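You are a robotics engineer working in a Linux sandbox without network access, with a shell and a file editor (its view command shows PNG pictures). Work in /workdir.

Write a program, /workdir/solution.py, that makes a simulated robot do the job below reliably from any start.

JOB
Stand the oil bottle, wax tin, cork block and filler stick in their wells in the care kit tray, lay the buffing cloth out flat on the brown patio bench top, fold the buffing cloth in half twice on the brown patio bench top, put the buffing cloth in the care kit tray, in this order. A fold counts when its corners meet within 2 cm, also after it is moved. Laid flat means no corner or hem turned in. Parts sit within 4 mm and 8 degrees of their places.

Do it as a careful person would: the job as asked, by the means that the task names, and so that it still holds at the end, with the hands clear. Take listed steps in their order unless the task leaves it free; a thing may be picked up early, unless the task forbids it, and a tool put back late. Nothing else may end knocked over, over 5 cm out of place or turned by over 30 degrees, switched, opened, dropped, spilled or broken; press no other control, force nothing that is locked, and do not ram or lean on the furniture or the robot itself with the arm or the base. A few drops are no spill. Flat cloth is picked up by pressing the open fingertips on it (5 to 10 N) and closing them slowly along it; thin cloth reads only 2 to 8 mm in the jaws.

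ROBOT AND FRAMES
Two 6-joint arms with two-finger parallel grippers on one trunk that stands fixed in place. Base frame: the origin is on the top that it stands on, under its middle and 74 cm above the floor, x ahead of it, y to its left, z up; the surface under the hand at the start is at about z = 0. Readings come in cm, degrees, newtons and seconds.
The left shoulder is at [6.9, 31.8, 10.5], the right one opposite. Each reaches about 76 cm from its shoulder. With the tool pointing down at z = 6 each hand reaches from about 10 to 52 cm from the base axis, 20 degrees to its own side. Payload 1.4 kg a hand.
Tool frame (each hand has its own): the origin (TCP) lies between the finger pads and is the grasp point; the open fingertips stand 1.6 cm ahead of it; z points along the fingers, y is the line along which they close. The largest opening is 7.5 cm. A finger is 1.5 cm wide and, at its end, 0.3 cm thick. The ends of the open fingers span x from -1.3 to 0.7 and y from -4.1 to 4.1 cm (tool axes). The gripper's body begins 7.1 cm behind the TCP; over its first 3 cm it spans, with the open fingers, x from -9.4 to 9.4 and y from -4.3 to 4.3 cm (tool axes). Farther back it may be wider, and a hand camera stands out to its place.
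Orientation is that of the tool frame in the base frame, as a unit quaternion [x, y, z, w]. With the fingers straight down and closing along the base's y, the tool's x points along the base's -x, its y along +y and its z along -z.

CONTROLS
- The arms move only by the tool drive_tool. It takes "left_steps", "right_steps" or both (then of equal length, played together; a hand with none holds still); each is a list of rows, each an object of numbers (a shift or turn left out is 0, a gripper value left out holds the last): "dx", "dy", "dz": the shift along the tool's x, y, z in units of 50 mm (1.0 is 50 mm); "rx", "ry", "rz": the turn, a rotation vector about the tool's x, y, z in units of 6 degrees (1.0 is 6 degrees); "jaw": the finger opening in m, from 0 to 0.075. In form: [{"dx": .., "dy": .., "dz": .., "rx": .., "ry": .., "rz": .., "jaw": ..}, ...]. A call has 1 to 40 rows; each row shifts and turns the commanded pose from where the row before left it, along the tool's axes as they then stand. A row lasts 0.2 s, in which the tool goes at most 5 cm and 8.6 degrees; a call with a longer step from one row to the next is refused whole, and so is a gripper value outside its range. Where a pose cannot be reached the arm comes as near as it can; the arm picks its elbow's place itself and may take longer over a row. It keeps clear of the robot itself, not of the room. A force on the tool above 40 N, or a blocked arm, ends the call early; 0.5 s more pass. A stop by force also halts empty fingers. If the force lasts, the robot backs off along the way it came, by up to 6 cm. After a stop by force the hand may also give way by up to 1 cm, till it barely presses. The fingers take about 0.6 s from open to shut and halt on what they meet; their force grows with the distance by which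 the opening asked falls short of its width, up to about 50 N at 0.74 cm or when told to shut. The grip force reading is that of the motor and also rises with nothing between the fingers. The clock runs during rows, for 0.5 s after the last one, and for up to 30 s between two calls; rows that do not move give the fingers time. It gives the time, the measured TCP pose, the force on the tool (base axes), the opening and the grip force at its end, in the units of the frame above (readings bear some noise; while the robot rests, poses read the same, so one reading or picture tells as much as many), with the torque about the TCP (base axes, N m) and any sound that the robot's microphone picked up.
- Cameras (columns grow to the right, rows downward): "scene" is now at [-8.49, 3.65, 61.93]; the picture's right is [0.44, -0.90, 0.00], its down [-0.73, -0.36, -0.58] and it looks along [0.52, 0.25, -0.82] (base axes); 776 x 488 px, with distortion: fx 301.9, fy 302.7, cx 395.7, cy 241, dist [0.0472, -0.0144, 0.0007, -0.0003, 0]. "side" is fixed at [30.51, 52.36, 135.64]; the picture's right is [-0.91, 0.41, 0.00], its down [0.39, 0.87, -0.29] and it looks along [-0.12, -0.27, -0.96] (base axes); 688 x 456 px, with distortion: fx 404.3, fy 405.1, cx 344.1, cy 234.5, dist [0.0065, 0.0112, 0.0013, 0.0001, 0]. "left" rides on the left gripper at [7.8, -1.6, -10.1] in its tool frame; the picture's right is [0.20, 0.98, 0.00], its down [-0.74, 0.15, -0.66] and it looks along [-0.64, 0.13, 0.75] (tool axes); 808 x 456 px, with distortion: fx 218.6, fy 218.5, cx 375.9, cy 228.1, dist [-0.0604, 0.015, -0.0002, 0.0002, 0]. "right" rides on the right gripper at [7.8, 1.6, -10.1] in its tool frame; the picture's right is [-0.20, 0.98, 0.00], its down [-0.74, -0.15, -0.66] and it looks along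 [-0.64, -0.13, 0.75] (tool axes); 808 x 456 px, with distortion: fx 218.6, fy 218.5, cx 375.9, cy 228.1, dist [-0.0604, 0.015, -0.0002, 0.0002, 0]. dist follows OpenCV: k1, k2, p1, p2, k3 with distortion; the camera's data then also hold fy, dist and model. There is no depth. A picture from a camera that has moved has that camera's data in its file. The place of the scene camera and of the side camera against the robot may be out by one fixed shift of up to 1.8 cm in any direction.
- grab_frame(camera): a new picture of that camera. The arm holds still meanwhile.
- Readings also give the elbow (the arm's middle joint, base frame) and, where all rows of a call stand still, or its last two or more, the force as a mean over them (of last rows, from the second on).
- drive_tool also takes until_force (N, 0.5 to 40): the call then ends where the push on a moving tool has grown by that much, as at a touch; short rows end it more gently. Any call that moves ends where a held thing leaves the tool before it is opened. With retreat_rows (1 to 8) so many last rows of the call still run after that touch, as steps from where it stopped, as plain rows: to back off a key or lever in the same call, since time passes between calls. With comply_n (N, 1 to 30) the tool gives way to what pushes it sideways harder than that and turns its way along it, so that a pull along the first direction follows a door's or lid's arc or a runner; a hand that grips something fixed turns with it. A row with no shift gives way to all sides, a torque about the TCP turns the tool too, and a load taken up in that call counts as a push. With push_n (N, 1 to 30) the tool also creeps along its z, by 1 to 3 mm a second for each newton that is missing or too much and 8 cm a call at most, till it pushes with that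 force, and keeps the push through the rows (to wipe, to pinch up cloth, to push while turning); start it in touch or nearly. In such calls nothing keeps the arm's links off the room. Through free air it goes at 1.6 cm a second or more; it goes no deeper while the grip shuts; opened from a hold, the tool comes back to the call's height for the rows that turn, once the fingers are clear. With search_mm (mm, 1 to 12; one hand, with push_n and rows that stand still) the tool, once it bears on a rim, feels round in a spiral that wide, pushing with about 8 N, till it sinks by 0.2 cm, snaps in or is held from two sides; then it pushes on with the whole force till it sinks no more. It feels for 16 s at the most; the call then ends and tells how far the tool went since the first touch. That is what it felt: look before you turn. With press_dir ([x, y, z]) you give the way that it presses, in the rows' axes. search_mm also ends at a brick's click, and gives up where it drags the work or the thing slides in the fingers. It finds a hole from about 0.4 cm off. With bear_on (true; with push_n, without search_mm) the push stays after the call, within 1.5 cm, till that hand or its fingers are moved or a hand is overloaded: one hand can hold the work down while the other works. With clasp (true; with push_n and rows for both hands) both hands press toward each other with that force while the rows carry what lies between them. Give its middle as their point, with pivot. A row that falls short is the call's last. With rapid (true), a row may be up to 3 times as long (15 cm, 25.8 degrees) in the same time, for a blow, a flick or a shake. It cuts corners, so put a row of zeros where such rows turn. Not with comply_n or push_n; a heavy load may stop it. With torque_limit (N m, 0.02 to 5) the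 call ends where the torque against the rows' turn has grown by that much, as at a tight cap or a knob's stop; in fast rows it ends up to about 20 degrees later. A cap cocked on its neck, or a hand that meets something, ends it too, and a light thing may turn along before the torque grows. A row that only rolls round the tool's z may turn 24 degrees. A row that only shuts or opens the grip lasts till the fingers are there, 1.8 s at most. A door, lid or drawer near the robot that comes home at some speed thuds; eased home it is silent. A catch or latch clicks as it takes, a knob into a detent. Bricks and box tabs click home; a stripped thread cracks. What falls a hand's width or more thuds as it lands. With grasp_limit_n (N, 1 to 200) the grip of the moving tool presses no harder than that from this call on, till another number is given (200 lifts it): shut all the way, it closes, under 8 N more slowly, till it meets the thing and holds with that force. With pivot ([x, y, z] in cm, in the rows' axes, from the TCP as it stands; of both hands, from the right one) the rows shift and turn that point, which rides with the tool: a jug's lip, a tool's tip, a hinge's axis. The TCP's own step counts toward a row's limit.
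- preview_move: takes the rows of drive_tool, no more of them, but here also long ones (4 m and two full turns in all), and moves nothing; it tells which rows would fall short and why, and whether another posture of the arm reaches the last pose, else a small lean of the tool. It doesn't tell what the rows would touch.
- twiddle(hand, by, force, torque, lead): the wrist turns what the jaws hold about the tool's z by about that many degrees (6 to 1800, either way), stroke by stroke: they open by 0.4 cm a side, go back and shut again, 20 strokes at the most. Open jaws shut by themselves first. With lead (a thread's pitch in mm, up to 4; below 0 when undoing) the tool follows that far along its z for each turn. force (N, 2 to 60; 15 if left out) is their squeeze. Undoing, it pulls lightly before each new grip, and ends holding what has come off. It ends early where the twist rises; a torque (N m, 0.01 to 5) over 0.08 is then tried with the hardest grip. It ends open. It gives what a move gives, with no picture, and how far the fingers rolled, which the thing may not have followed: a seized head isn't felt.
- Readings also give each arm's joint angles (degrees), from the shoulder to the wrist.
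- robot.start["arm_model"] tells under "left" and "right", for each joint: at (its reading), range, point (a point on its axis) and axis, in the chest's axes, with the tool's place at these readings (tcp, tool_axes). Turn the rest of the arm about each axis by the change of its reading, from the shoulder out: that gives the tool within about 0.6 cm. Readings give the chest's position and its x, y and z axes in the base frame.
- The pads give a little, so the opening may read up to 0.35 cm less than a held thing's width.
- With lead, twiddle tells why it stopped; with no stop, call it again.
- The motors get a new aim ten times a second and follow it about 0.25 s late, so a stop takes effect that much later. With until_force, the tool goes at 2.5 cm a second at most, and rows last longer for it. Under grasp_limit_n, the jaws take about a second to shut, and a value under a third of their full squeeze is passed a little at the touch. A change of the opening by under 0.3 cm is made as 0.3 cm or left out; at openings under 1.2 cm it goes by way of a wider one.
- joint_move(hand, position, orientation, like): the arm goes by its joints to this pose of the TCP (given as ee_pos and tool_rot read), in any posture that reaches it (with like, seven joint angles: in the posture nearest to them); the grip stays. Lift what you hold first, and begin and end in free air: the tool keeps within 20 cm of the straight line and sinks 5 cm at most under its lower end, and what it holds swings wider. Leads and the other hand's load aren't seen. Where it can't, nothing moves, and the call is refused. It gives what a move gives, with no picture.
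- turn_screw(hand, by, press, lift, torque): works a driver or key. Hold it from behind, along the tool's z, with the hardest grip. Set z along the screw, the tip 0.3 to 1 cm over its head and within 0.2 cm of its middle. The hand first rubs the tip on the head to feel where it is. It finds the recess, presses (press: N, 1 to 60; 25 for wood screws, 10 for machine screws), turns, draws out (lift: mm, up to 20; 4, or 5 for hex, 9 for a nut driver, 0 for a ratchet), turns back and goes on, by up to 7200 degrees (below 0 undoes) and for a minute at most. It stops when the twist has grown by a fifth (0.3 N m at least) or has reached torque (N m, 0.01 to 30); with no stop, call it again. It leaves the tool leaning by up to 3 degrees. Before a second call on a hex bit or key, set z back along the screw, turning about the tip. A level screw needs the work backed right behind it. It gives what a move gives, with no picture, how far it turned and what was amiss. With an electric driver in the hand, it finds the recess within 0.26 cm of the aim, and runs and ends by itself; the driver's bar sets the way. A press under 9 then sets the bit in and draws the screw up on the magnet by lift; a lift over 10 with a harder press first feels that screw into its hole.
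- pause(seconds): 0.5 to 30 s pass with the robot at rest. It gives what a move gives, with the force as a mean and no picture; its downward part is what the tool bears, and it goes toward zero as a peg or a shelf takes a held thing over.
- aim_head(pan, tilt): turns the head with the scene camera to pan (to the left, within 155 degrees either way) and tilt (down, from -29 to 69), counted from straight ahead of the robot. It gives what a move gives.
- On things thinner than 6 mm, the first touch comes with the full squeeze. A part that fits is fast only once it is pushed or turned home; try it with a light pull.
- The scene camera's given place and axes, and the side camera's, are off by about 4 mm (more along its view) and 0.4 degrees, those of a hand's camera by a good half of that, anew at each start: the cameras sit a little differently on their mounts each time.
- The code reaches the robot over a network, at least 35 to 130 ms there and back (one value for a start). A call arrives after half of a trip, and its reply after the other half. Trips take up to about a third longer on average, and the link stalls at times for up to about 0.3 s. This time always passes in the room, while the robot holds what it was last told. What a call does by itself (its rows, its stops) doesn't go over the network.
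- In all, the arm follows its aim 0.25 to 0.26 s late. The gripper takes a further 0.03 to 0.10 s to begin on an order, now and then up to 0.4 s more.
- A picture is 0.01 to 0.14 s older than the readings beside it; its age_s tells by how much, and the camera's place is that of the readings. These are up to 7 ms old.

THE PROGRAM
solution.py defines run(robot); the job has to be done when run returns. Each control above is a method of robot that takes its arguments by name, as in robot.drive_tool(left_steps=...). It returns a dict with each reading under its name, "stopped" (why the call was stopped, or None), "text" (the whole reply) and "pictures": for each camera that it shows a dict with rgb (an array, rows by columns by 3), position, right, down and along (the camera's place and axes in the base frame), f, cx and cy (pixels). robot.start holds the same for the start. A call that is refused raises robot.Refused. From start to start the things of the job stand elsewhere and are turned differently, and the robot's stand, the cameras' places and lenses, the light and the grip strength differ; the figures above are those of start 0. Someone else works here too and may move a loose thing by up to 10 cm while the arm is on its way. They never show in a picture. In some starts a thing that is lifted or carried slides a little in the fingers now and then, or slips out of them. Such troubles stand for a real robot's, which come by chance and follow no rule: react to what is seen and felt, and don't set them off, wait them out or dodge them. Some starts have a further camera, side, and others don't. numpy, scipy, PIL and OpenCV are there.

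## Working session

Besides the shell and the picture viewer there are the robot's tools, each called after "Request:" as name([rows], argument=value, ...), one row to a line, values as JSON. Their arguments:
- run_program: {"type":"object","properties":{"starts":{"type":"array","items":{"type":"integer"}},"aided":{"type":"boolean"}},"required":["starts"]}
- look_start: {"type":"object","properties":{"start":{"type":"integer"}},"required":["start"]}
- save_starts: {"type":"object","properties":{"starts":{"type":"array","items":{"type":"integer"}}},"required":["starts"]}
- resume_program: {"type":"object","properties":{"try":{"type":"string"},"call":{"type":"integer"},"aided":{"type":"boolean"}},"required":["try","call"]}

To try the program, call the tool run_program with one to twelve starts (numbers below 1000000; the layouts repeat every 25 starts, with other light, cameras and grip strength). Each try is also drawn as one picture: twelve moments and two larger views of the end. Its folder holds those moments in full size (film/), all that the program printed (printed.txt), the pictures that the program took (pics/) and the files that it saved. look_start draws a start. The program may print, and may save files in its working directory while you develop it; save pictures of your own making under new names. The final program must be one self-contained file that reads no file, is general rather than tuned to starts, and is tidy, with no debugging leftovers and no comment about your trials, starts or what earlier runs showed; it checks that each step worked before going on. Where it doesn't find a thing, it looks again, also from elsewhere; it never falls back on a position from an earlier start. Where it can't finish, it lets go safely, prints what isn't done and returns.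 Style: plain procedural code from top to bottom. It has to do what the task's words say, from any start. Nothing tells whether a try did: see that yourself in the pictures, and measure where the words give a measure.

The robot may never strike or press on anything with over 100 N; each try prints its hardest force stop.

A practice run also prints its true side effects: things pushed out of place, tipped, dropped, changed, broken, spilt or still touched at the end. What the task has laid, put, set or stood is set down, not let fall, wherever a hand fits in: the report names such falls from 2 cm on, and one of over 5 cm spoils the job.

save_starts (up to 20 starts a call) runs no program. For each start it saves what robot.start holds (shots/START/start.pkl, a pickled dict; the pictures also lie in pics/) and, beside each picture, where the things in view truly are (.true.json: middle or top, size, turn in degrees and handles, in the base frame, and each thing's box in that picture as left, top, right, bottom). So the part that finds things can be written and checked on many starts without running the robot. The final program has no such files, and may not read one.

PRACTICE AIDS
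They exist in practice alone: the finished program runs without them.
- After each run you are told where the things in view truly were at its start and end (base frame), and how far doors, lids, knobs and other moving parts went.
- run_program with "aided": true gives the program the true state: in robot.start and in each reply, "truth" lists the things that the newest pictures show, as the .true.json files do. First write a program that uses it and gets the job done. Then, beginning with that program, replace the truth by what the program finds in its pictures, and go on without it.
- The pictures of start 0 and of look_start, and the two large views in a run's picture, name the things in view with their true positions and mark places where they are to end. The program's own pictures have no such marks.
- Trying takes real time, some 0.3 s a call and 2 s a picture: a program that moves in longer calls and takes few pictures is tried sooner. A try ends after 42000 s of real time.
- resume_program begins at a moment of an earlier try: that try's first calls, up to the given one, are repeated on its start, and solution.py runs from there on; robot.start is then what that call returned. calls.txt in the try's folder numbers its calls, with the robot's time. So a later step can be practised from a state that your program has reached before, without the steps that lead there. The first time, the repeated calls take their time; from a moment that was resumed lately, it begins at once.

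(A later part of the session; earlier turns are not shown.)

```bash
cd /workdir; cat dev/src/70_cloth.py dev/src/72_pinch.py
```

```text
# --------------------------------------------------------------------------- seeing the cloth


def yellowness(view):
    """Near 1 on the cloth, near 0 on wood and on white."""
    r, g, b = cv2.split(smooth(view, 0.7))
    return np.clip(((g - b) / (g + b + 12) - 0.2) / 0.24, 0, 1) * np.clip((g / (r + 3) - 0.56) / 0.08, 0, 1)


def cloth_hue(view):
    """Like yellowness, but for close views, in which the cloth turns pale where it is seen at a slant."""
    r, g, b = cv2.split(smooth(view, 0.7))
    hue, sure = (g - b) / (np.abs(r - b) + 6), yellowness(view) > 0.9
    return np.clip(1 + (hue - (np.median(hue[sure]) if sure.any() else 0.7)) / 0.24, 0, 1) * (g - b > 0.14 * (g + b))


def cloth_shape(job, view, z=0.2, cell=0.2):
    """The largest yellow patch, the tin aside, mapped on the level z, or None. Its outline runs anticlockwise."""
    tin = PARTS[1]
    hide_part(view, tin, seat_pose(job, tin))
    ground = grid_points((-25, 75), (-75, 100), cell, z)
    mask = sample(yellowness(view) * ~view.hidden, project(view, ground)) > 0.5
    mask = cv2.morphologyEx(mask.astype(np.uint8), cv2.MORPH_OPEN, np.ones((3, 3)))
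    mask = cv2.morphologyEx(mask, cv2.MORPH_CLOSE, np.ones((5, 5)))
    contour = max(cv2.findContours(mask, cv2.RETR_EXTERNAL, cv2.CHAIN_APPROX_NONE)[0], key=cv2.contourArea, default=None)
    if contour is None or cv2.contourArea(contour) * cell ** 2 < 40:
        return None
    mask = cv2.drawContours(np.zeros_like(mask), [contour], 0, 1, -1)
    points = ground[mask > 0][:, :2]
    return SimpleNamespace(outline=ground[contour[:, 0, 1], contour[:, 0, 0], :2], points=points, middle=points.mean(0),
                           cover=len(points) * (cell / CLOTH_SIDE) ** 2, cell=cell, origin=ground[0, 0, :2], level=z,
                           depth=cv2.distanceTransform(mask, cv2.DIST_L2, 5) * cell)


def depth_in(shape, points):
    """How far points lie inside the shape's outline."""
    return sample(shape.depth, ((points - shape.origin) / shape.cell)[..., ::-1])


def see_cloth(job):
    """Get the arms out of the way and look for the cloth: on the bench first, then to the sides."""
    park(job)
    shape = cloth_shape(job, look_towards(job, (36, -18)))
    if shape and shape.middle[1] < 25:
        return shape
    travel(job, {"left": rest_pose(job, "left", 0)})
    for place in ((10, 60), (30, 40), (30, -45)):
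        shape = cloth_shape(job, look_towards(job, place))
        if shape:
            return shape
    raise Trouble("the cloth isn't in sight")


def bench_edge(job):
    """The x at which the reddish bench top ends ahead of the robot."""
    park(job)
    view, ground = look_towards(job, (36, -18)), grid_points((45, 75), (-36, -6), 0.25)
    r, g, _ = cv2.split(smooth(view, 1.0))
    redness = np.median(sample(np.log((r + 3) / (g + 3)), project(view, ground)), axis=1)
    return ground[4 + np.argmax(redness[:-8] - redness[8:]), 0, 0]


def hem_pixels(view, yellow, points, normals, reach):
    """Which of these points of an outline have the cloth's edge within reach along their normals, and the edge's pixels."""
    pixels = project(view, points[:, None] + np.linspace(-reach, reach, 41)[:, None] * normals[:, None])
    inside = sample(yellow, pixels) > 0.5
    found = visible(view, pixels).all(1) & inside[:, :2].all(1) & ~inside[:, -2:].any(1)
    return found, project(view, points + ((inside.mean(1) - 0.5) * 2 * reach)[:, None] * normals)[found]


def aim_by_cloth(job, hand, shape):
    """Correct where the fingertips are reckoned to be, by the cloth's outline in the hand's picture."""
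    job.errors[hand][6:9] -= job.aim[hand]
    job.aim[hand] = np.zeros(3)
    view, tip = look(job, hand), tip_of(tool(job, hand))
    reckoned, yellow, change = view.pose, cloth_hue(view), np.zeros(6)
    along = np.roll(shape.outline, -4, 0) - np.roll(shape.outline, 4, 0)
    normals = np.c_[along[:, 1], -along[:, 0], np.zeros(len(along))] / (np.linalg.norm(along, axis=1)[:, None] + 1e-9)
    points = np.c_[shape.outline, np.full(len(along), shape.level)]
    near = np.flatnonzero(np.linalg.norm(points - tip, axis=1) < 27)[::4]
    for reach in (2.4, 1.4, 1.0):
        found, pixels = hem_pixels(view, yellow, points[near], normals[near], reach)
        if found.sum() < 8:
            return
        seen, facing = points[near[found]], normals[near[found]]

        def misfit(change):
            view.pose = nudge(reckoned, change)
            off = ((on_plane(view, pixels, shape.level) - seen) * facing).sum(1)
            return np.r_[off / (0.15 + np.linalg.norm(seen - tip, axis=1) / 70), change / (0.5, 0.5, 0.2, 0.3, 0.3, 0.5)]

        change = least_squares(misfit, change, loss="soft_l1", max_nfev=15).x
        view.pose = nudge(reckoned, change)
    job.aim[hand] = at_height(compose(view.pose, compose(invert(reckoned), (tip, np.eye(3))))[0] - tip, 0)
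    job.errors[hand][6:9] += job.aim[hand]
    job.trace("aim", hand, job.aim[hand], change[2:], found.sum(), round(np.median(np.abs(misfit(change))), 1))


def cloth_reach(job, hand, line):
    """How far the cloth reaches to the left and to the right of a line through the fingertips, by the hand's camera."""
    view, frame = look(job, hand), (at_height(tip_of(tool(job, hand)), 0.2), rot_z(line))
    band, yellow = grid_points((0, 4), (8, 23), 0.1) * (1 if hand == "left" else -1, 1, 1), cloth_hue(view)
    inside = [sample(yellow, project(view, place_points(frame, band * (1, side, 1)))) > 0.5 for side in (1, -1)]
    return [8 + 0.1 * np.median(np.cumprod(rows | np.roll(rows, -6, 1) & (np.arange(rows.shape[1]) < 140), 1).sum(1)) for rows in inside]


def sharp_corners(outline, most=125):
    """Indices of the points where an outline turns a corner of at most so many degrees."""
    ahead, behind = np.roll(outline, -18, 0) - outline, np.roll(outline, 18, 0) - outline
    angles = np.degrees(np.arctan2(ahead[:, 0] * behind[:, 1] - ahead[:, 1] * behind[:, 0], (ahead * behind).sum(1))) % 360
    angles += np.arange(len(angles)) * 1e-6
    least = np.min([np.roll(angles, shift) for shift in range(-15, 16)], axis=0)
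    return np.flatnonzero((angles == least) & (angles < most))


def stretches(outline, corners, first, way):
    """Stretches of an outline from one of its corners, one way round: where each ends, how far it bows, and if at a corner."""
    order = (first + way * np.arange(len(outline) // 2)) % len(outline)
    points = outline[order] - outline[first]
    lengths = np.linalg.norm(points, axis=1) + 1e-9
    inward = way * np.tril(points[:, None, 0] * points[:, 1] - points[:, None, 1] * points[:, 0]) / lengths[:, None]
    bows = np.maximum(-inward, inward / 2).max(1)
    ends = {*np.flatnonzero(np.isin(order, corners)), *(np.argmax(lengths > length) for length in (21, 24.5, 28, 31.5))}
    return [(outline[order[end]], bows[end], order[end] in corners) for end in ends if 19 < lengths[end] < CLOTH_SIDE + 3]


def four_sides(shape):
    """The quadrilateral that fits a shape: its corners, anticlockwise from the far left, the sides that follow them,
    and how much cloth is missing at each corner."""
    centre, size, angle = cv2.minAreaRect(shape.outline.astype(np.float32))
    corners = cv2.boxPoints((centre, size, angle)).astype(float)
    turn = wrap(angle, 90)
    corners = corners[np.argsort([(heading(corner - centre) - turn) % 360 for corner in corners])]
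    for band in (4.0, 2.0, 1.2):
        lines = []
        for a, b in zip(corners, np.roll(corners, -1, 0)):
            along, out = (shape.outline - a) @ unit(b - a) / norm(b - a), (shape.outline - a) @ direction(heading(b - a) - 90)
            points = shape.outline[(np.abs(along - 0.5) < 0.42) & (np.abs(out) < band)]
            dx, dy, x, y = cv2.fitLine(np.r_[points, [a, b]].astype(np.float32), cv2.DIST_L1, 0, 0.01, 0.01).ravel()
            lines.append((-dy, dx, dy * x - dx * y))
        crossings = np.cross(np.roll(lines, 1, 0), lines)
        corners = crossings[:, :2] / crossings[:, 2:]
    gaps = np.linalg.norm(shape.points - corners[:, None], axis=-1).min(1)
    return SimpleNamespace(corners=corners, sides=np.linalg.norm(np.roll(corners, -1, 0) - corners, axis=1), gaps=gaps)
# --------------------------------------------------------------------------- pinching the cloth


def pinch_pose(job, hand, point, yaw, room=1.2):
    """The most upright clear pose with level fingertips on a point and the tool turned to a heading, or None."""
    level = float(ground_level(job, at_height(point, 0)))
    for pitch in sorted(range(-36, 41, 4), key=lambda pitch: abs(pitch - 1)):
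        poses = [tip_pose(at_height(point, level + z), attitude(yaw, pitch)) for z in (0, 4)]
        if all(joints_for(job, hand, pose, 6) is not None for pose in poses) and clearance(job, hand, poses, 5).min() > room:
            return poses[0]
    return None


def pinch_near(job, hand, shape, target, yaw, margin, skews):
    """The cost and pose of the best pinch near a point of the outline, with both fingertips well on the cloth.

    skews gives the cost of each turn of the tool away from the heading yaw.
    """
    points = shape.points[np.linalg.norm(shape.points - target, axis=1) < 8]
    options = []
    for skew, cost in skews.items():
        across = direction(yaw + skew + 90) * PINCH_OPENING / 2
        fits = np.min([depth_in(shape, points + side * across) for side in (-1, 0, 1)], axis=0) > margin
        if fits.any():
            point = points[np.argmin(np.linalg.norm(points - target, axis=1) + 100 * ~fits)]
            pose = pinch_pose(job, hand, point, yaw + skew)
            if pose:
                failures = sum(norm(point - spot) < 2.5 for spot in job.failed_spots)
                options.append((cost + norm(point - target) + 5 * (1 + pose[1][2, 2]) + 4 * failures, pose))
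    return min(options, key=lambda option: option[0], default=(math.inf, None))


def yaw_of(pose):
    return wrap(heading(pose[1][:, 1]) - 90)


def press(job, spots, forces, heights=(1.2, 0.7, 0.3, 0.1), shares=(0.2, 0.5, 0.8, 1)):
    """Bring the fingertips down at these poses and bear down with growing shares of these forces."""
    follow(job, {hand: [must_reach(job, hand, above(pose, z)) for z in (*heights, *[0.1] * len(shares))] for hand, pose in spots.items()},
           forces={hand: np.r_[np.zeros(len(heights)), shares] * forces[hand] for hand in spots})


def shut_along(job, spots, forces, opening, pressed=True):
    """Close the pressed fingertips slowly to an opening; should a call be stopped, press again and go on."""
    for _ in range(8):
        try:
            if not pressed:
                press(job, spots, forces, (), (0.6, 1))
            steps = 1 + int(max(width(job, hand) - opening for hand in spots) / 0.45)
            return set_jaws(job, {hand: np.linspace(width(job, hand), opening, steps + 1)[1:] if opening else [0] * 3
                                  for hand in spots}, grasp_limit_n=200)
        except Trouble:
            pressed = False


def pinch(job, spots, forces):
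    """Press the open fingertips on the cloth at these poses and close them along it, easing off for the last squeeze."""
    press(job, spots, forces)
    shut_along(job, spots, forces, 1.3)
    shut_along(job, spots, dict.fromkeys(spots, 4.0), 0, False)


def holds_cloth(job, hand):
    return 0.185 < width(job, hand) < 3


def check_grips(job):
    if not all(holds_cloth(job, hand) for hand in HANDS):
        raise Trouble("the cloth has slipped from the fingers")


def let_go(job, hands, opening=PINCH_OPENING, rise=6.0):
    """Open the fingers and lift them off the cloth."""
    set_jaws(job, {hand: [opening] for hand in hands})
    carry(job, {hand: [tip_of(tool(job, hand)) + rise * UP] for hand in hands}, step=2)


def stroke(job, spots, shifts, jaws=None, force=3.0, rise=6.0):
    """Press the fingertips lightly on the cloth at these poses and slide them along the bench."""
    paths = {}
    for hand, pose in spots.items():
        poses = [pose] + [nearest_pose(job, hand, tip_of(pose) + at_height(share * shifts[hand], 0.1), pose[1], job.q[hand])
                          for share in np.linspace(0.2, 1, 5)]
        last = np.argmin(np.r_[clearance(job, hand, poses[1:], PINCH_OPENING + 0.5), 0] > 0.9)
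        paths[hand] = [must_reach(job, hand, poses[min(k, last)]) for k in range(1, 6)]
    follow(job, paths, jaws, dict.fromkeys(paths, [force] * 5))
    carry(job, {hand: [tip_of(tool(job, hand)) + rise * UP] for hand in spots}, step=2)


def hover(job, shape, spots, opening):
    """Take the hands over poses on the cloth, and let their cameras correct their aim by its shape, if that is given."""
    travel(job, {hand: above(pose, 4) for hand, pose in spots.items()}, dict.fromkeys(spots, opening))
    if shape:
        note(job, job.robot.pause(seconds=0.5))
        for hand in spots:
            aim_by_cloth(job, hand, shape)


def take(job, shape, spots, aim=True):
    """Pinch the cloth at these poses; a hand that comes up empty tries again a little further in."""
    job.failed_spots += [tip_of(pose)[:2] for pose in spots.values()]
    hover(job, shape if aim else None, spots, PINCH_OPENING)
    for attempt in range(1, 4):
        come_to(job, {hand: above(pose, 1.6) for hand, pose in spots.items()})
        pinch(job, spots, dict.fromkeys(spots, 7.0))
        spots = {hand: (pose[0] + at_height(0.6 * unit(shape.middle - tip_of(pose)[:2]), 0), pose[1])
                 for hand, pose in spots.items() if not holds_cloth(job, hand)}
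        if not spots:
            return
        let_go(job, spots, PINCH_OPENING + 0.4 * attempt, 3.5)
    raise Trouble("the fingers don't get hold of the cloth")


def landing_pose(job, hand, point, yaw):
    """A clear pose with level fingertips on a point, turned from this heading by as little as the arm needs."""
    for turn in sorted(range(-112, 113, 8), key=abs):
        pose = pinch_pose(job, hand, point, yaw + turn, 1.5)
        if pose:
            return pose
    raise Trouble(f"the {hand} hand can't get down at {np.round(point, 1)}")


def lay_start(landing, way, height, swing=0.0):
    """Where the fingertips wait before they lay the cloth along a way that ends at the landing pose."""
    return tip_of(landing) + at_height(swing * unit(way) - way, height + swing / 4)


def draw_down(job, landings, way, height, swing=0.0):
    """Draw the hanging cloth down along the bench; a swing back first makes its lower edge land further behind."""
    shares, levels = np.array([(0, 0.11, 0.4, 0.69, 0.89, 0.99, 1), (1, 0.91, 0.74, 0.54, 0.3, 0.1, 0)])
    curve = np.c_[np.outer(shares - 1, way), np.maximum(levels * height, 1.5)]
    lengths = np.r_[0, np.cumsum(np.linalg.norm(np.diff(curve, axis=0), axis=1))]
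    marks = np.r_[np.arange(0 if swing else 2, lengths[-1] - 4, 3.9), lengths[-1] - np.array([3.5, 1.6, 0.5, 0])]
    offsets = [at_height(share * swing * unit(way) - way, height + swing / 4) for share in (0.62, 0.24) if swing]
    offsets += list(np.array([np.interp(marks, lengths, values) for values in curve.T]).T)
    paths = {}
    for hand, landing in landings.items():
        start, paths[hand] = tool(job, hand), [job.q[hand]]
        for offset, share in zip(offsets, np.clip((np.arange(len(offsets)) - 1) / (len(offsets) - 4), 0, 1)):
            pose = nearest_pose(job, hand, tip_of(landing) + offset, blend(start, landing, share)[1], paths[hand][-1])
            paths[hand].append(must_reach(job, hand, pose))
    follow(job, {hand: path[1:] for hand, path in paths.items()})


def put_cloth_down(job):
    """After a mishap, lower what the hands may still hold, beside the tray or where they are, and get them clear."""
    for _ in range(4):
        tips = {hand: tip_of(tool(job, hand)) for hand in HANDS}
        high = {hand: tip for hand, tip in tips.items() if width(job, hand) < 3 and tip[2] > 6}
        try:
            if high:
                middle = np.mean(list(high.values()), axis=0)
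                shift = at_height((36, -20) if len(high) == 2 or "right" in high else (30, left_lane(job) - 8), middle[2]) - middle
                shift *= middle[1] < 40
                carry(job, {hand: [tip + shift, at_height(tip + shift, 4)] for hand, tip in high.items()},
                      {hand: attitude(bearing(hand, tip + shift), 20) for hand, tip in high.items()})
            low = [hand for hand in HANDS if width(job, hand) < 3 or tip_of(tool(job, hand))[2] < 3]
            return let_go(job, low) if low else None
        except Trouble:
            pass
    set_jaws(job, {hand: [PINCH_OPENING] for hand in HANDS})
```

```bash
cd /workdir; cat dev/src/74_flatten.py dev/src/76_fold.py dev/src/90_run.py
```

```text
# --------------------------------------------------------------------------- laying the cloth out


def left_lane(job):
    """The y along which the left hand works beside the tray."""
    return min(place_points(job.tray, box_corners((-16.5, 16.5), (-12.8, 12.8), (0,)))[:, 1].min() - 6, -3.0)


def hem_place(job, hand, outward, apart):
    """Where a hand ends up that lays the cloth outward, as far as the left arm reaches, or inward."""
    lane = left_lane(job)
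    far = ARM_BASE["left"][0] + math.sqrt(56.5 ** 2 - min(45.0, ARM_BASE["left"][1] - lane) ** 2)
    return np.array([far if outward else 21.5, lane - apart * (hand == "right")])


def round_base(hand, radius, angle, z):
    return at_height(ARM_BASE[hand][:2] + radius * direction(angle), z)


def draw_out(job, shape):
    """Lift the cloth by an outlying tip and draw it out along the bench; gives the way that its tail points."""
    options = []
    for tip, hand in itertools.product(shape.outline[sharp_corners(shape.outline, 150)], HANDS):
        yaw = bearing(hand, tip) + wrap(heading(tip - shape.middle) - bearing(hand, tip), 180)
        cost, pose = pinch_near(job, hand, shape, tip, yaw, 1.6, {skew: abs(skew) / 30 for skew in range(-75, 76, 25)})
        options.append((cost - norm(tip - shape.middle) + 4 * (hand == "left"), hand, pose))
    _, hand, pose = min(options, key=lambda option: option[0], default=(0, None, None))
    if not pose:
        raise Trouble("the cloth is out of reach")
    take(job, shape, {hand: pose}, aim=False)
    head = np.array((20, -22) if hand == "left" else (24, -36))
    way, landing = head - (53, left_lane(job) - 1), landing_pose(job, hand, head, bearing(hand, head))
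    start, finish = bearing(hand, pose[0]), lay_start(landing, way, 47)
    carry(job, {hand: [at_height(tip_of(pose), 20), round_base(hand, 29, start, 55)]}, {hand: attitude(start, 20)}, 3.5)
    arc = [easy_pose(job, hand, round_base(hand, 28, angle, 56), pitch=60) for angle in np.linspace(start, bearing(hand, finish), 4)[1:]]
    follow(job, joint_paths(job, {hand: arc}))
    carry(job, {hand: [finish]}, {hand: landing[1]})
    note(job, job.robot.pause(seconds=2))
    draw_down(job, {hand: landing}, way, 47)
    let_go(job, [hand])
    return -unit(way)


def skew_costs(job, hand, outward):
    """The drawback of each turn of the jaws against the hem: askew they hold badly, and one that the arm
    can't keep till the end twists the corner."""
    skews = np.arange(-105 if hand == "left" else -45, 106, 15)
    kept = np.array([skew for skew in skews if pinch_pose(job, hand, hem_place(job, hand, outward, 31), skew, 1.5)] + [360])
    return {skew: 1.2 * abs(math.sin(math.radians(2 * skew))) + abs(skew) / 150 + np.abs(kept - skew).min() / 14 for skew in skews}


def plan_lay(job, shape, ends, skews):
    """How the left and the right hand take the cloth at two points of its outline and which way they lay it, or None."""
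    yaw = wrap(heading(ends[0] - ends[1]) - 90)
    outward = (shape.middle - ends[0]) @ direction(yaw) < 0
    if abs(yaw) > 120:
        return None
    costs, poses = zip(*(pinch_near(job, hand, shape, end, yaw, 1.2, skews[hand, outward]) for hand, end in zip(HANDS, ends)))
    if not all(poses) or any(arm_gap(job, {hand: must_reach(job, hand, raised(job, hand, pose, height))
                                           for hand, pose in zip(HANDS, poses)}) < 3 for height in (0, 13)):
        return None
    return SimpleNamespace(cost=sum(costs) + (not outward), spots=dict(zip(HANDS, poses)), yaw=yaw, outward=outward, ends=ends)


def choose_hold(job, shape, trail):
    """The plan to lift the cloth by a corner that has trailed, and as much of a hem beside it as lies open; or None."""
    edge, holds, best = shape.outline, [], (-math.inf, None)
    corners = sharp_corners(edge, 135)
    skews = {key: skew_costs(job, *key) for key in itertools.product(HANDS, (True, False))}
    for first, way in itertools.product(corners, (1, -1)):
        lag = (edge[corners] @ trail).max() - edge[first] @ trail
        for end, bow, at_corner in stretches(edge, corners, first, way):
            length = norm(end - edge[first])
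            merit = min(length, CLOTH_SIDE) - 1.2 * max(0, lag - 2) - 2.5 * max(0, bow - 0.9 - 0.04 * length) + 5 * (at_corner and length > 31)
            holds += [(merit + 4 * (length < 31), (edge[first], end)), (merit, (end, edge[first]))]
    for merit, ends in sorted(holds, key=lambda hold: -hold[0]):
        plan = plan_lay(job, shape, ends, skews) if merit - 6 > max(best[0], -5) else None
        if plan and merit - plan.cost > best[0]:
            best = merit - plan.cost, plan
    job.trace("hold", round(best[0], 1))
    return best[1]


def hands_apart(job):
    return norm(tip_of(tool(job, "left")) - tip_of(tool(job, "right")))


def stretch(job):
    """Draw the right hand away till the taut cloth holds it back; gives the distance between the hands."""
    tip, apart = tip_of(tool(job, "right")), hands_apart(job)
    for extra in np.arange(1.5, 1.25 * CLOTH_SIDE - apart, 1.5):
        carry(job, {"right": [tip - (0, extra, 0)]})
        if apart + extra - hands_apart(job) > 1.3:
            break
    return hands_apart(job)


def lay_out(job, shape, plan):
    """Lift the cloth with both hands, stretch it and draw it down on the bench; gives the way that its tail points."""
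    def landings(apart):
        return {hand: landing_pose(job, hand, hem_place(job, hand, plan.outward, apart), yaw_of(plan.spots[hand]) - plan.yaw) for hand in HANDS}

    take(job, shape, plan.spots)
    way = np.array([(24 if plan.outward else 61) - hem_place(job, "left", plan.outward, 0)[0], 0]) * -1
    height, swing = (33, 11) if plan.outward else (35.5, 0)
    spots, routes = landings(max(hands_apart(job) - 1, 17)), {}
    carry(job, {hand: [at_height(tip_of(tool(job, hand)), 13)] for hand in HANDS})
    for hand in HANDS:
        first, last = tip_of(tool(job, hand)), lay_start(spots[hand], way, height, swing)
        routes[hand] = [at_height((first + last) / 2, 27), last]
    carry(job, routes, {hand: spots[hand][1] for hand in HANDS})
    spots = landings(stretch(job) - 0.3)
    job.trace("apart", round(hands_apart(job), 1), [(round(wrap(yaw_of(plan.spots[h]) - plan.yaw)), round(yaw_of(spots[h]))) for h in HANDS])
    draw_down(job, spots, way, height, swing)
    press(job, spots, dict.fromkeys(HANDS, 3.0), (0.8, 0.3))
    # The inner fingers stay put while the outer ones spread the corners.
    spread = {hand: spots[hand][1][:2, 1] * np.clip(spots[hand][1][:2, 1] @ (2 * np.sign(way[0]), side), -2.4, 2.4)
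              for hand, side in zip(HANDS, (1.2, -2.4))}
    stroke(job, spots, spread, dict.fromkeys(HANDS, np.linspace(1.3, PINCH_OPENING + 0.5, 5)))
    return -unit(way)


def smooth_out(job, shape, quad):
    """Stroke the cloth outward over each corner, which also lays a bent one down, while the other hand holds the opposite one."""
    for corners in (quad.corners[[1, 3]], quad.corners[[0, 2]]):
        ways = {hand: unit(corner - corners.mean(0)) for hand, corner in zip(HANDS, corners)}
        spots = {hand: landing_pose(job, hand, corner - 5.5 * ways[hand], bearing(hand, corner)) for hand, corner in zip(HANDS, corners)}
        hover(job, shape if corners[0, 0] < corners[1, 0] else None, spots, 1.3)
        for stroking, holding in (HANDS, HANDS[::-1]):
            press(job, spots, {stroking: 2.0, holding: 7.0})
            stroke(job, {stroking: spots[stroking]}, {stroking: 5.8 * ways[stroking]}, force=2.0, rise=2.5)
            glide(job, {stroking: [above(spots[stroking], 2.5)], holding: [above(spots[holding], 2.5)]})


def lay_flat(job):
    """Lift and lay the cloth, each time by corners that trailed the time before, till it is seen to lie flat.

    When that brings no gain, a hem or corner is tucked under: then the cloth is turned round, or turned over.
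    """
    trail, smoothed, best, stalls = np.zeros(2), 0, 0.0, 0
    for _ in range(18):
        try:
            shape = see_cloth(job)
            job.hook("flat", shape)
            best, stalls = (shape.cover, 0) if shape.cover > best + 0.03 else (best, stalls + 1)
            quad = four_sides(shape) if shape.cover > 0.87 else None
            if quad and (quad.sides.min() < 32 or abs(wrap(heading(quad.corners[0] - quad.corners[1]))) > 15):
                quad = None
            if quad and smoothed and quad.gaps.max() < 1.0 and shape.cover > 0.92 and quad.sides.min() > 33.3:
                return shape
            if quad and smoothed < 2 and quad.gaps.max() < 4:
                smoothed += 1
                smooth_out(job, shape, quad)
                continue
            turn_over, smoothed = bool(quad) and quad.gaps.max() >= 1.0, 0
            if stalls >= 3 and 0.55 < shape.cover < 0.87 and best < 0.87:
                trail, best = np.zeros(2), 0.0
                job.trace("turn round")
                slide(job, shape.middle, np.array([37.0, -22.0]), -80, {"left": 9 * direction(130), "right": -9 * direction(130)}, 0, 5.0)
                continue
            plan = choose_hold(job, shape, np.array([1.0, 0.0]) if turn_over else trail) if shape.middle[1] < 25 else None
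            if plan:
                plan.outward &= not turn_over
                job.trace("lay", np.array(plan.ends).round().tolist(), round(plan.yaw), plan.outward, "OVER" * int(turn_over))
            trail = lay_out(job, shape, plan) if plan else draw_out(job, shape)
            job.failed_spots = []
        except Trouble as trouble:
            job.trace("TROUBLE", trouble)
            put_cloth_down(job)
    raise Trouble("the cloth doesn't come to lie flat")
# --------------------------------------------------------------------------- folding and stowing the cloth


def facing_side(shape, angle):
    """The middle of a four-sided shape's side that faces most nearly a heading, that of the side opposite, and
    the heading which the first one faces."""
    corners = four_sides(shape).corners
    middles = (corners + np.roll(corners, -1, 0)) / 2
    side = np.argmax([unit(middles[k] - middles[k - 2]) @ direction(angle) for k in range(4)])
    return middles[side], middles[side - 2], heading(middles[side] - middles[side - 2])


def centre_on(job, shape, spots, line):
    """Hover over poses on a line across the cloth; gives them shifted to where it reaches equally far on both sides."""
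    hover(job, shape, spots, RIDGE_OPENING)
    centred = {}
    for hand, (position, axes) in spots.items():
        left, right = cloth_reach(job, hand, line)
        across = at_height(direction(line + 90), 0)
        shift = (tip_of(tool(job, hand)) - tip_of(spots[hand])) @ across + (left - right) / 2
        job.trace("  centre", hand, round(left, 1), round(right, 1), round(shift, 1))
        centred[hand] = position + across * shift * (abs(shift) < 1.2 and abs(left + right - CLOTH_SIDE) < 2), axes
    return centred


def raise_ridge(job, spots, force, thickness):
    """Pinch up the cloth at these poses, where each hand has to come to hold that thickness."""
    come_to(job, {hand: above(pose, 1.6) for hand, pose in spots.items()})
    pinch(job, spots, dict.fromkeys(spots, force))
    if min(width(job, hand) for hand in spots) < thickness:
        raise Trouble("the fingers don't get hold of the cloth's middle")


def check_halves(job, spots, line):
    """Lift the pinched line a little; the cloth has to slope down from it equally far on both sides."""
    carry(job, {hand: [at_height(tip_of(pose), 7)] for hand, pose in spots.items()}, step=2)
    note(job, job.robot.pause(seconds=0.5))
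    reach = np.array([cloth_reach(job, hand, line) for hand in HANDS])
    job.trace("  tent", reach.round(1).tolist())
    job.hook("tent")
    if np.abs(reach[:, 0] - reach[:, 1]).max() > 1.9:
        raise Trouble("the cloth isn't held by its middle")


def drape(job, spots, line, lane, lean):
    """Lift the cloth by the line between two pinches till its halves hang together, and draw it down towards the robot."""
    check_halves(job, spots, line)
    first, apart = tip_of(spots["left"])[:2], norm((tip_of(spots["left"]) - tip_of(spots["right"]))[:2])

    def move(stops):
        routes = {hand: [] for hand in HANDS}
        for (point, z, share), hand in itertools.product(stops, HANDS):
            angle = line + share * (-89 - line)
            tip = at_height(point + (hand == "right") * (apart + 0.3 + 0.7 * share) * direction(angle), z)
            axes = rot(at_height(share * lean * direction(angle), 0)) @ rot_z(angle - line) @ spots[hand][1]
            routes[hand].append(nearest_pose(job, hand, tip, axes, job.q[hand]))
        follow(job, joint_paths(job, routes, 2), apart=-1.5)

    start = np.array([46.0, lane])
    move([(first + way * (start - first), z, share) for way, z, share in ((0, 11, 0.2), (0.1, 15, 0.5), (0.3, 19, 0.8), (1, 20, 1))])
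    check_grips(job)
    move([(np.array([job.edge + 1.5, lane]), 20, 1)])
    note(job, job.robot.pause(seconds=1))
    job.hook("hang")
    move([(np.array([x, lane]), z, 1) for x, z in ((job.edge + 1.5, 11), (job.edge - 4, 10), (job.edge - 21, 9), (29, 4.5))])
    set_jaws(job, dict.fromkeys(HANDS, [PINCH_OPENING]))
    carry(job, {hand: [tip_of(tool(job, hand)) + (0, side, 5), tip_of(tool(job, hand)) + (3, 4 * side, 9)]
                for hand, side in zip(HANDS, (1, -1))}, step=2)


def see_fold(job, length, breadth):
    """Look at the folded cloth, which has to be a rectangle of about that size."""
    shape = see_cloth(job)
    job.hook("fold", shape)
    quad = four_sides(shape)
    if np.abs(np.sort(quad.sides) - (breadth, breadth, length, length)).max() > 2.2 or quad.gaps.max() > 2.5:
        raise Trouble("the fold has come out askew")
    return shape


def fold_once(job, shape):
    """Fold the flat cloth by the middles of its side hems; the fold ends up towards the robot."""
    left, right, angle = facing_side(shape, 90)
    line = angle - 180
    spots = {"left": pinch_pose(job, "left", left + 1.6 * direction(line), line),
             "right": pinch_pose(job, "right", right - 1.6 * direction(line), angle)}
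    if not all(spots.values()):
        slide(job, shape.middle, shape.middle - (0, 3), 0, {"right": 14 * direction(line)}, 7.5, 5.0)
        raise Trouble("the cloth is out of reach")
    spots = centre_on(job, shape, spots, line)
    # Bearing down draws the far-stretched left arm back a little.
    spots["left"] = nudge(spots["left"], (0.45, 0, 0, 0, 0, 0))
    raise_ridge(job, spots, 7.0, 0.185)
    drape(job, spots, line, left_lane(job), 30)
    return see_fold(job, CLOTH_SIDE, FOLDED_SIDE)


def slide(job, start, goal, turn, touches, opening, force):
    """Press fingertips on the cloth at these offsets from a point, and slide that to a goal with a turn.

    The hands draw apart a little on the way, which keeps the cloth taut.
    """
    def pose(hand, yaw, pitch, share, z=0.1):
        point = start + share * (goal - start) + rot_z(share * turn)[:2, :2] @ touches[hand] * (1 + 0.12 * share ** 0.7)
        axes = attitude(yaw + (share - 0.5) * turn)
        return nearest_pose(job, hand, at_height(point, z), rot(-pitch * rot_z(bearing(hand, point))[:, 1]) @ axes)

    def options(hand):
        for offset, pitch in itertools.product(range(-60, 61, 30), (0, 20)):
            yaw = bearing(hand, tip_of(pose(hand, 0, 0, 0.5))) + offset
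            poses = [pose(hand, yaw, pitch, share) for share in (0, 0.5, 1)]
            twist = max(abs(wrap(yaw_of(p) - yaw - share * turn)) for p, share in zip(poses, (-0.5, 0, 0.5)))
            merit = min(3, clearance(job, hand, poses, opening + 1).min()) - twist / 8 - pitch / 60 - abs(offset) / 600
            yield SimpleNamespace(hand=hand, merit=merit, stance=(hand, yaw, pitch), joints=[must_reach(job, hand, p) for p in poses])

    def merit(choice):
        return sum(option.merit for option in choice) + min(
            4, *(arm_gap(job, {**job.q, **{option.hand: option.joints[k] for option in choice}}) for k in range(3)))

    stances = {option.hand: option.stance for option in max(itertools.product(*map(options, touches)), key=merit)}
    shares = eased(max(3, norm(goal - start) + 0.22 * abs(turn)) / 1.5 + 1)
    travel(job, {hand: pose(*stance, 0, 3.5) for hand, stance in stances.items()}, dict.fromkeys(stances, opening))
    press(job, {hand: pose(*stance, 0) for hand, stance in stances.items()}, dict.fromkeys(stances, force))
    follow(job, {hand: [must_reach(job, hand, pose(*stance, share)) for share in shares] for hand, stance in stances.items()},
           forces=dict.fromkeys(stances, [force] * len(shares)))
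    carry(job, {hand: [tip_of(tool(job, hand)) + 6 * UP] for hand in stances}, step=2)


def fold_again(job, shape):
    """Turn the halved cloth till both hands can get at its middle, and fold it there.

    The left hand lifts the first fold a little, which raises a ridge through both layers for the right hand.
    """
    fold, hems, angle = facing_side(shape, 180)
    for _ in range(3):
        if abs(wrap(angle - 115)) < 7:
            break
        slide(job, (fold + hems) / 2, np.array([37.0, -21.0]), 1.05 * wrap(115 - angle),
              {hand: 3 * direction(angle) + 12 * direction(angle + side) for hand, side in zip(HANDS, (-90, 90))}, 0, 5.0)
        shape = see_fold(job, CLOTH_SIDE, FOLDED_SIDE)
        fold, hems, angle = facing_side(shape, 125)
    line = wrap(angle - 180)
    # The finger on the side that ends up underneath bears harder, so that the layers don't slip there.
    spots = centre_on(job, shape, {
        "left": tip_pose(at_height(fold + 1.1 * direction(line), 0), attitude(line, 30)),
        "right": tip_pose(at_height(hems - 1.9 * direction(line), 0), rot(at_height(-5 * direction(line), 0)) @ attitude(line, -12))}, line)
    raise_ridge(job, {"left": spots["left"]}, 10.0, 0.185)
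    come_to(job, {"left": above(spots["left"], 2.5)})
    raise_ridge(job, {"right": spots["right"]}, 11.0, 0.3)
    job.hook("shut")
    drape(job, spots, line, -13.0, 40)
    return see_fold(job, FOLDED_SIDE, FOLDED_SIDE)


def fold_cloth(job):
    """Lay the cloth flat and fold it twice; a fold that goes wrong is begun again from the flat cloth."""
    job.edge = bench_edge(job)
    for _ in range(2):
        shape = lay_flat(job)
        try:
            return fold_again(job, fold_once(job, shape))
        except Trouble as trouble:
            job.trace("TROUBLE", trouble)
            problem = trouble
            put_cloth_down(job)
    raise Trouble(problem)


def pinch_fold(job, hand, point, angle):
    """Pinch a fold that faces a heading: one finger stays put on the cloth while the other scoops the fold up."""
    def pose(opening, z=0.1):
        tip = point - (3.2 - opening / 2) * direction(angle)
        return nearest_pose(job, hand, at_height(tip, z + ground_level(job, at_height(tip, 0))), attitude(angle - 90))

    travel(job, {hand: pose(RIDGE_OPENING, 4)}, {hand: RIDGE_OPENING})
    come_to(job, {hand: pose(RIDGE_OPENING, 1.6)})
    press(job, {hand: pose(RIDGE_OPENING, 0)}, {hand: 7.0})
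    for _ in range(6):
        openings = np.linspace(width(job, hand), 1.3, 2 + int(max(0, width(job, hand) - 1.3) / 0.45))[1:]
        try:
            follow(job, {hand: [must_reach(job, hand, pose(opening)) for opening in openings]}, {hand: openings}, {hand: [7.0] * len(openings)})
            break
        except Trouble:
            pass
    shut_along(job, {hand: pose(0.6, 0)}, {hand: 5.0}, 0, False)
    if not holds_cloth(job, hand):
        raise Trouble("the fingers don't get hold of the folded cloth")


def stow(job, shape):
    """Turn the folded cloth's last fold towards the tray, and draw it by that fold over the wall into the bay."""
    angle, problem = 180.0, "it doesn't stay in the bay"
    for _ in range(8):
        try:
            if shape is None:
                park(job)
                view = look_towards(job, job.tray[0] - (0, 10, 0))
                view.hidden = cv2.dilate(yellowness(view), np.ones((7, 7))) > 0.5
                follow_tray(job, view)
                shape = cloth_shape(job, view, 1.0) or see_cloth(job)
                job.hook("stow", shape)
            bay = compose(job.tray, (at_height(BAY_CENTRE, 0), np.eye(3)))
            if np.all(np.abs(place_points(invert(bay), np.c_[shape.outline, np.zeros(len(shape.outline))])[:, :2]) < np.add(BAY_HALF, 0.3)):
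                return
            fold, hems, angle = facing_side(shape, angle)
            x, y, _ = place_points(invert(bay), at_height(fold, 0))
            wall, shape = -TRAY_HALF[1], None
            turn = wrap(heading(bay[1][:, 1]) - angle)
            if y < wall and (abs(turn) > 15 or abs(x) > 4 or y > wall - 2.5):
                slide(job, (fold + hems) / 2, place_points(bay, (0, wall - 13, 0))[:2], 1.12 * turn, {"right": np.zeros(2)}, 7.5, 6.0)
                angle += turn
                continue
            pinch_fold(job, "left", fold, angle)
            route = [(x, y - 2, 3.5)] + [(0, along, 7) for along in (wall - 1, wall + 8, 5) if along > y] + [(0, 8, 3)]
            carry(job, {"left": place_points(bay, route)}, {"left": bay[1] @ DOWN}, 2)
            let_go(job, ["left"], 3.5)
        except Trouble as trouble:
            job.trace("TROUBLE", trouble)
            problem, shape = trouble, None
            let_go(job, [hand for hand in HANDS if tip_of(tool(job, hand))[2] < 10] or ["left"], 3.5)
    raise Trouble(problem)
# --------------------------------------------------------------------------- the job


def run(robot):
    job = begin(robot)
    undone = [f"stand the {part.name} in its well" for part in PARTS] + ["lay out and fold the cloth", "put the cloth in the tray"]
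    try:
        rise_clear(job)
        calibrate(job)
        for part in PARTS:
            stand_in_well(job, part)
            undone.pop(0)
        shape = fold_cloth(job)
        undone.pop(0)
        stow(job, shape)
        undone.pop(0)
        park(job)
    except Trouble as trouble:
        print(f"Stopped: {trouble}. Not done: {'; '.join(undone)}.")
```

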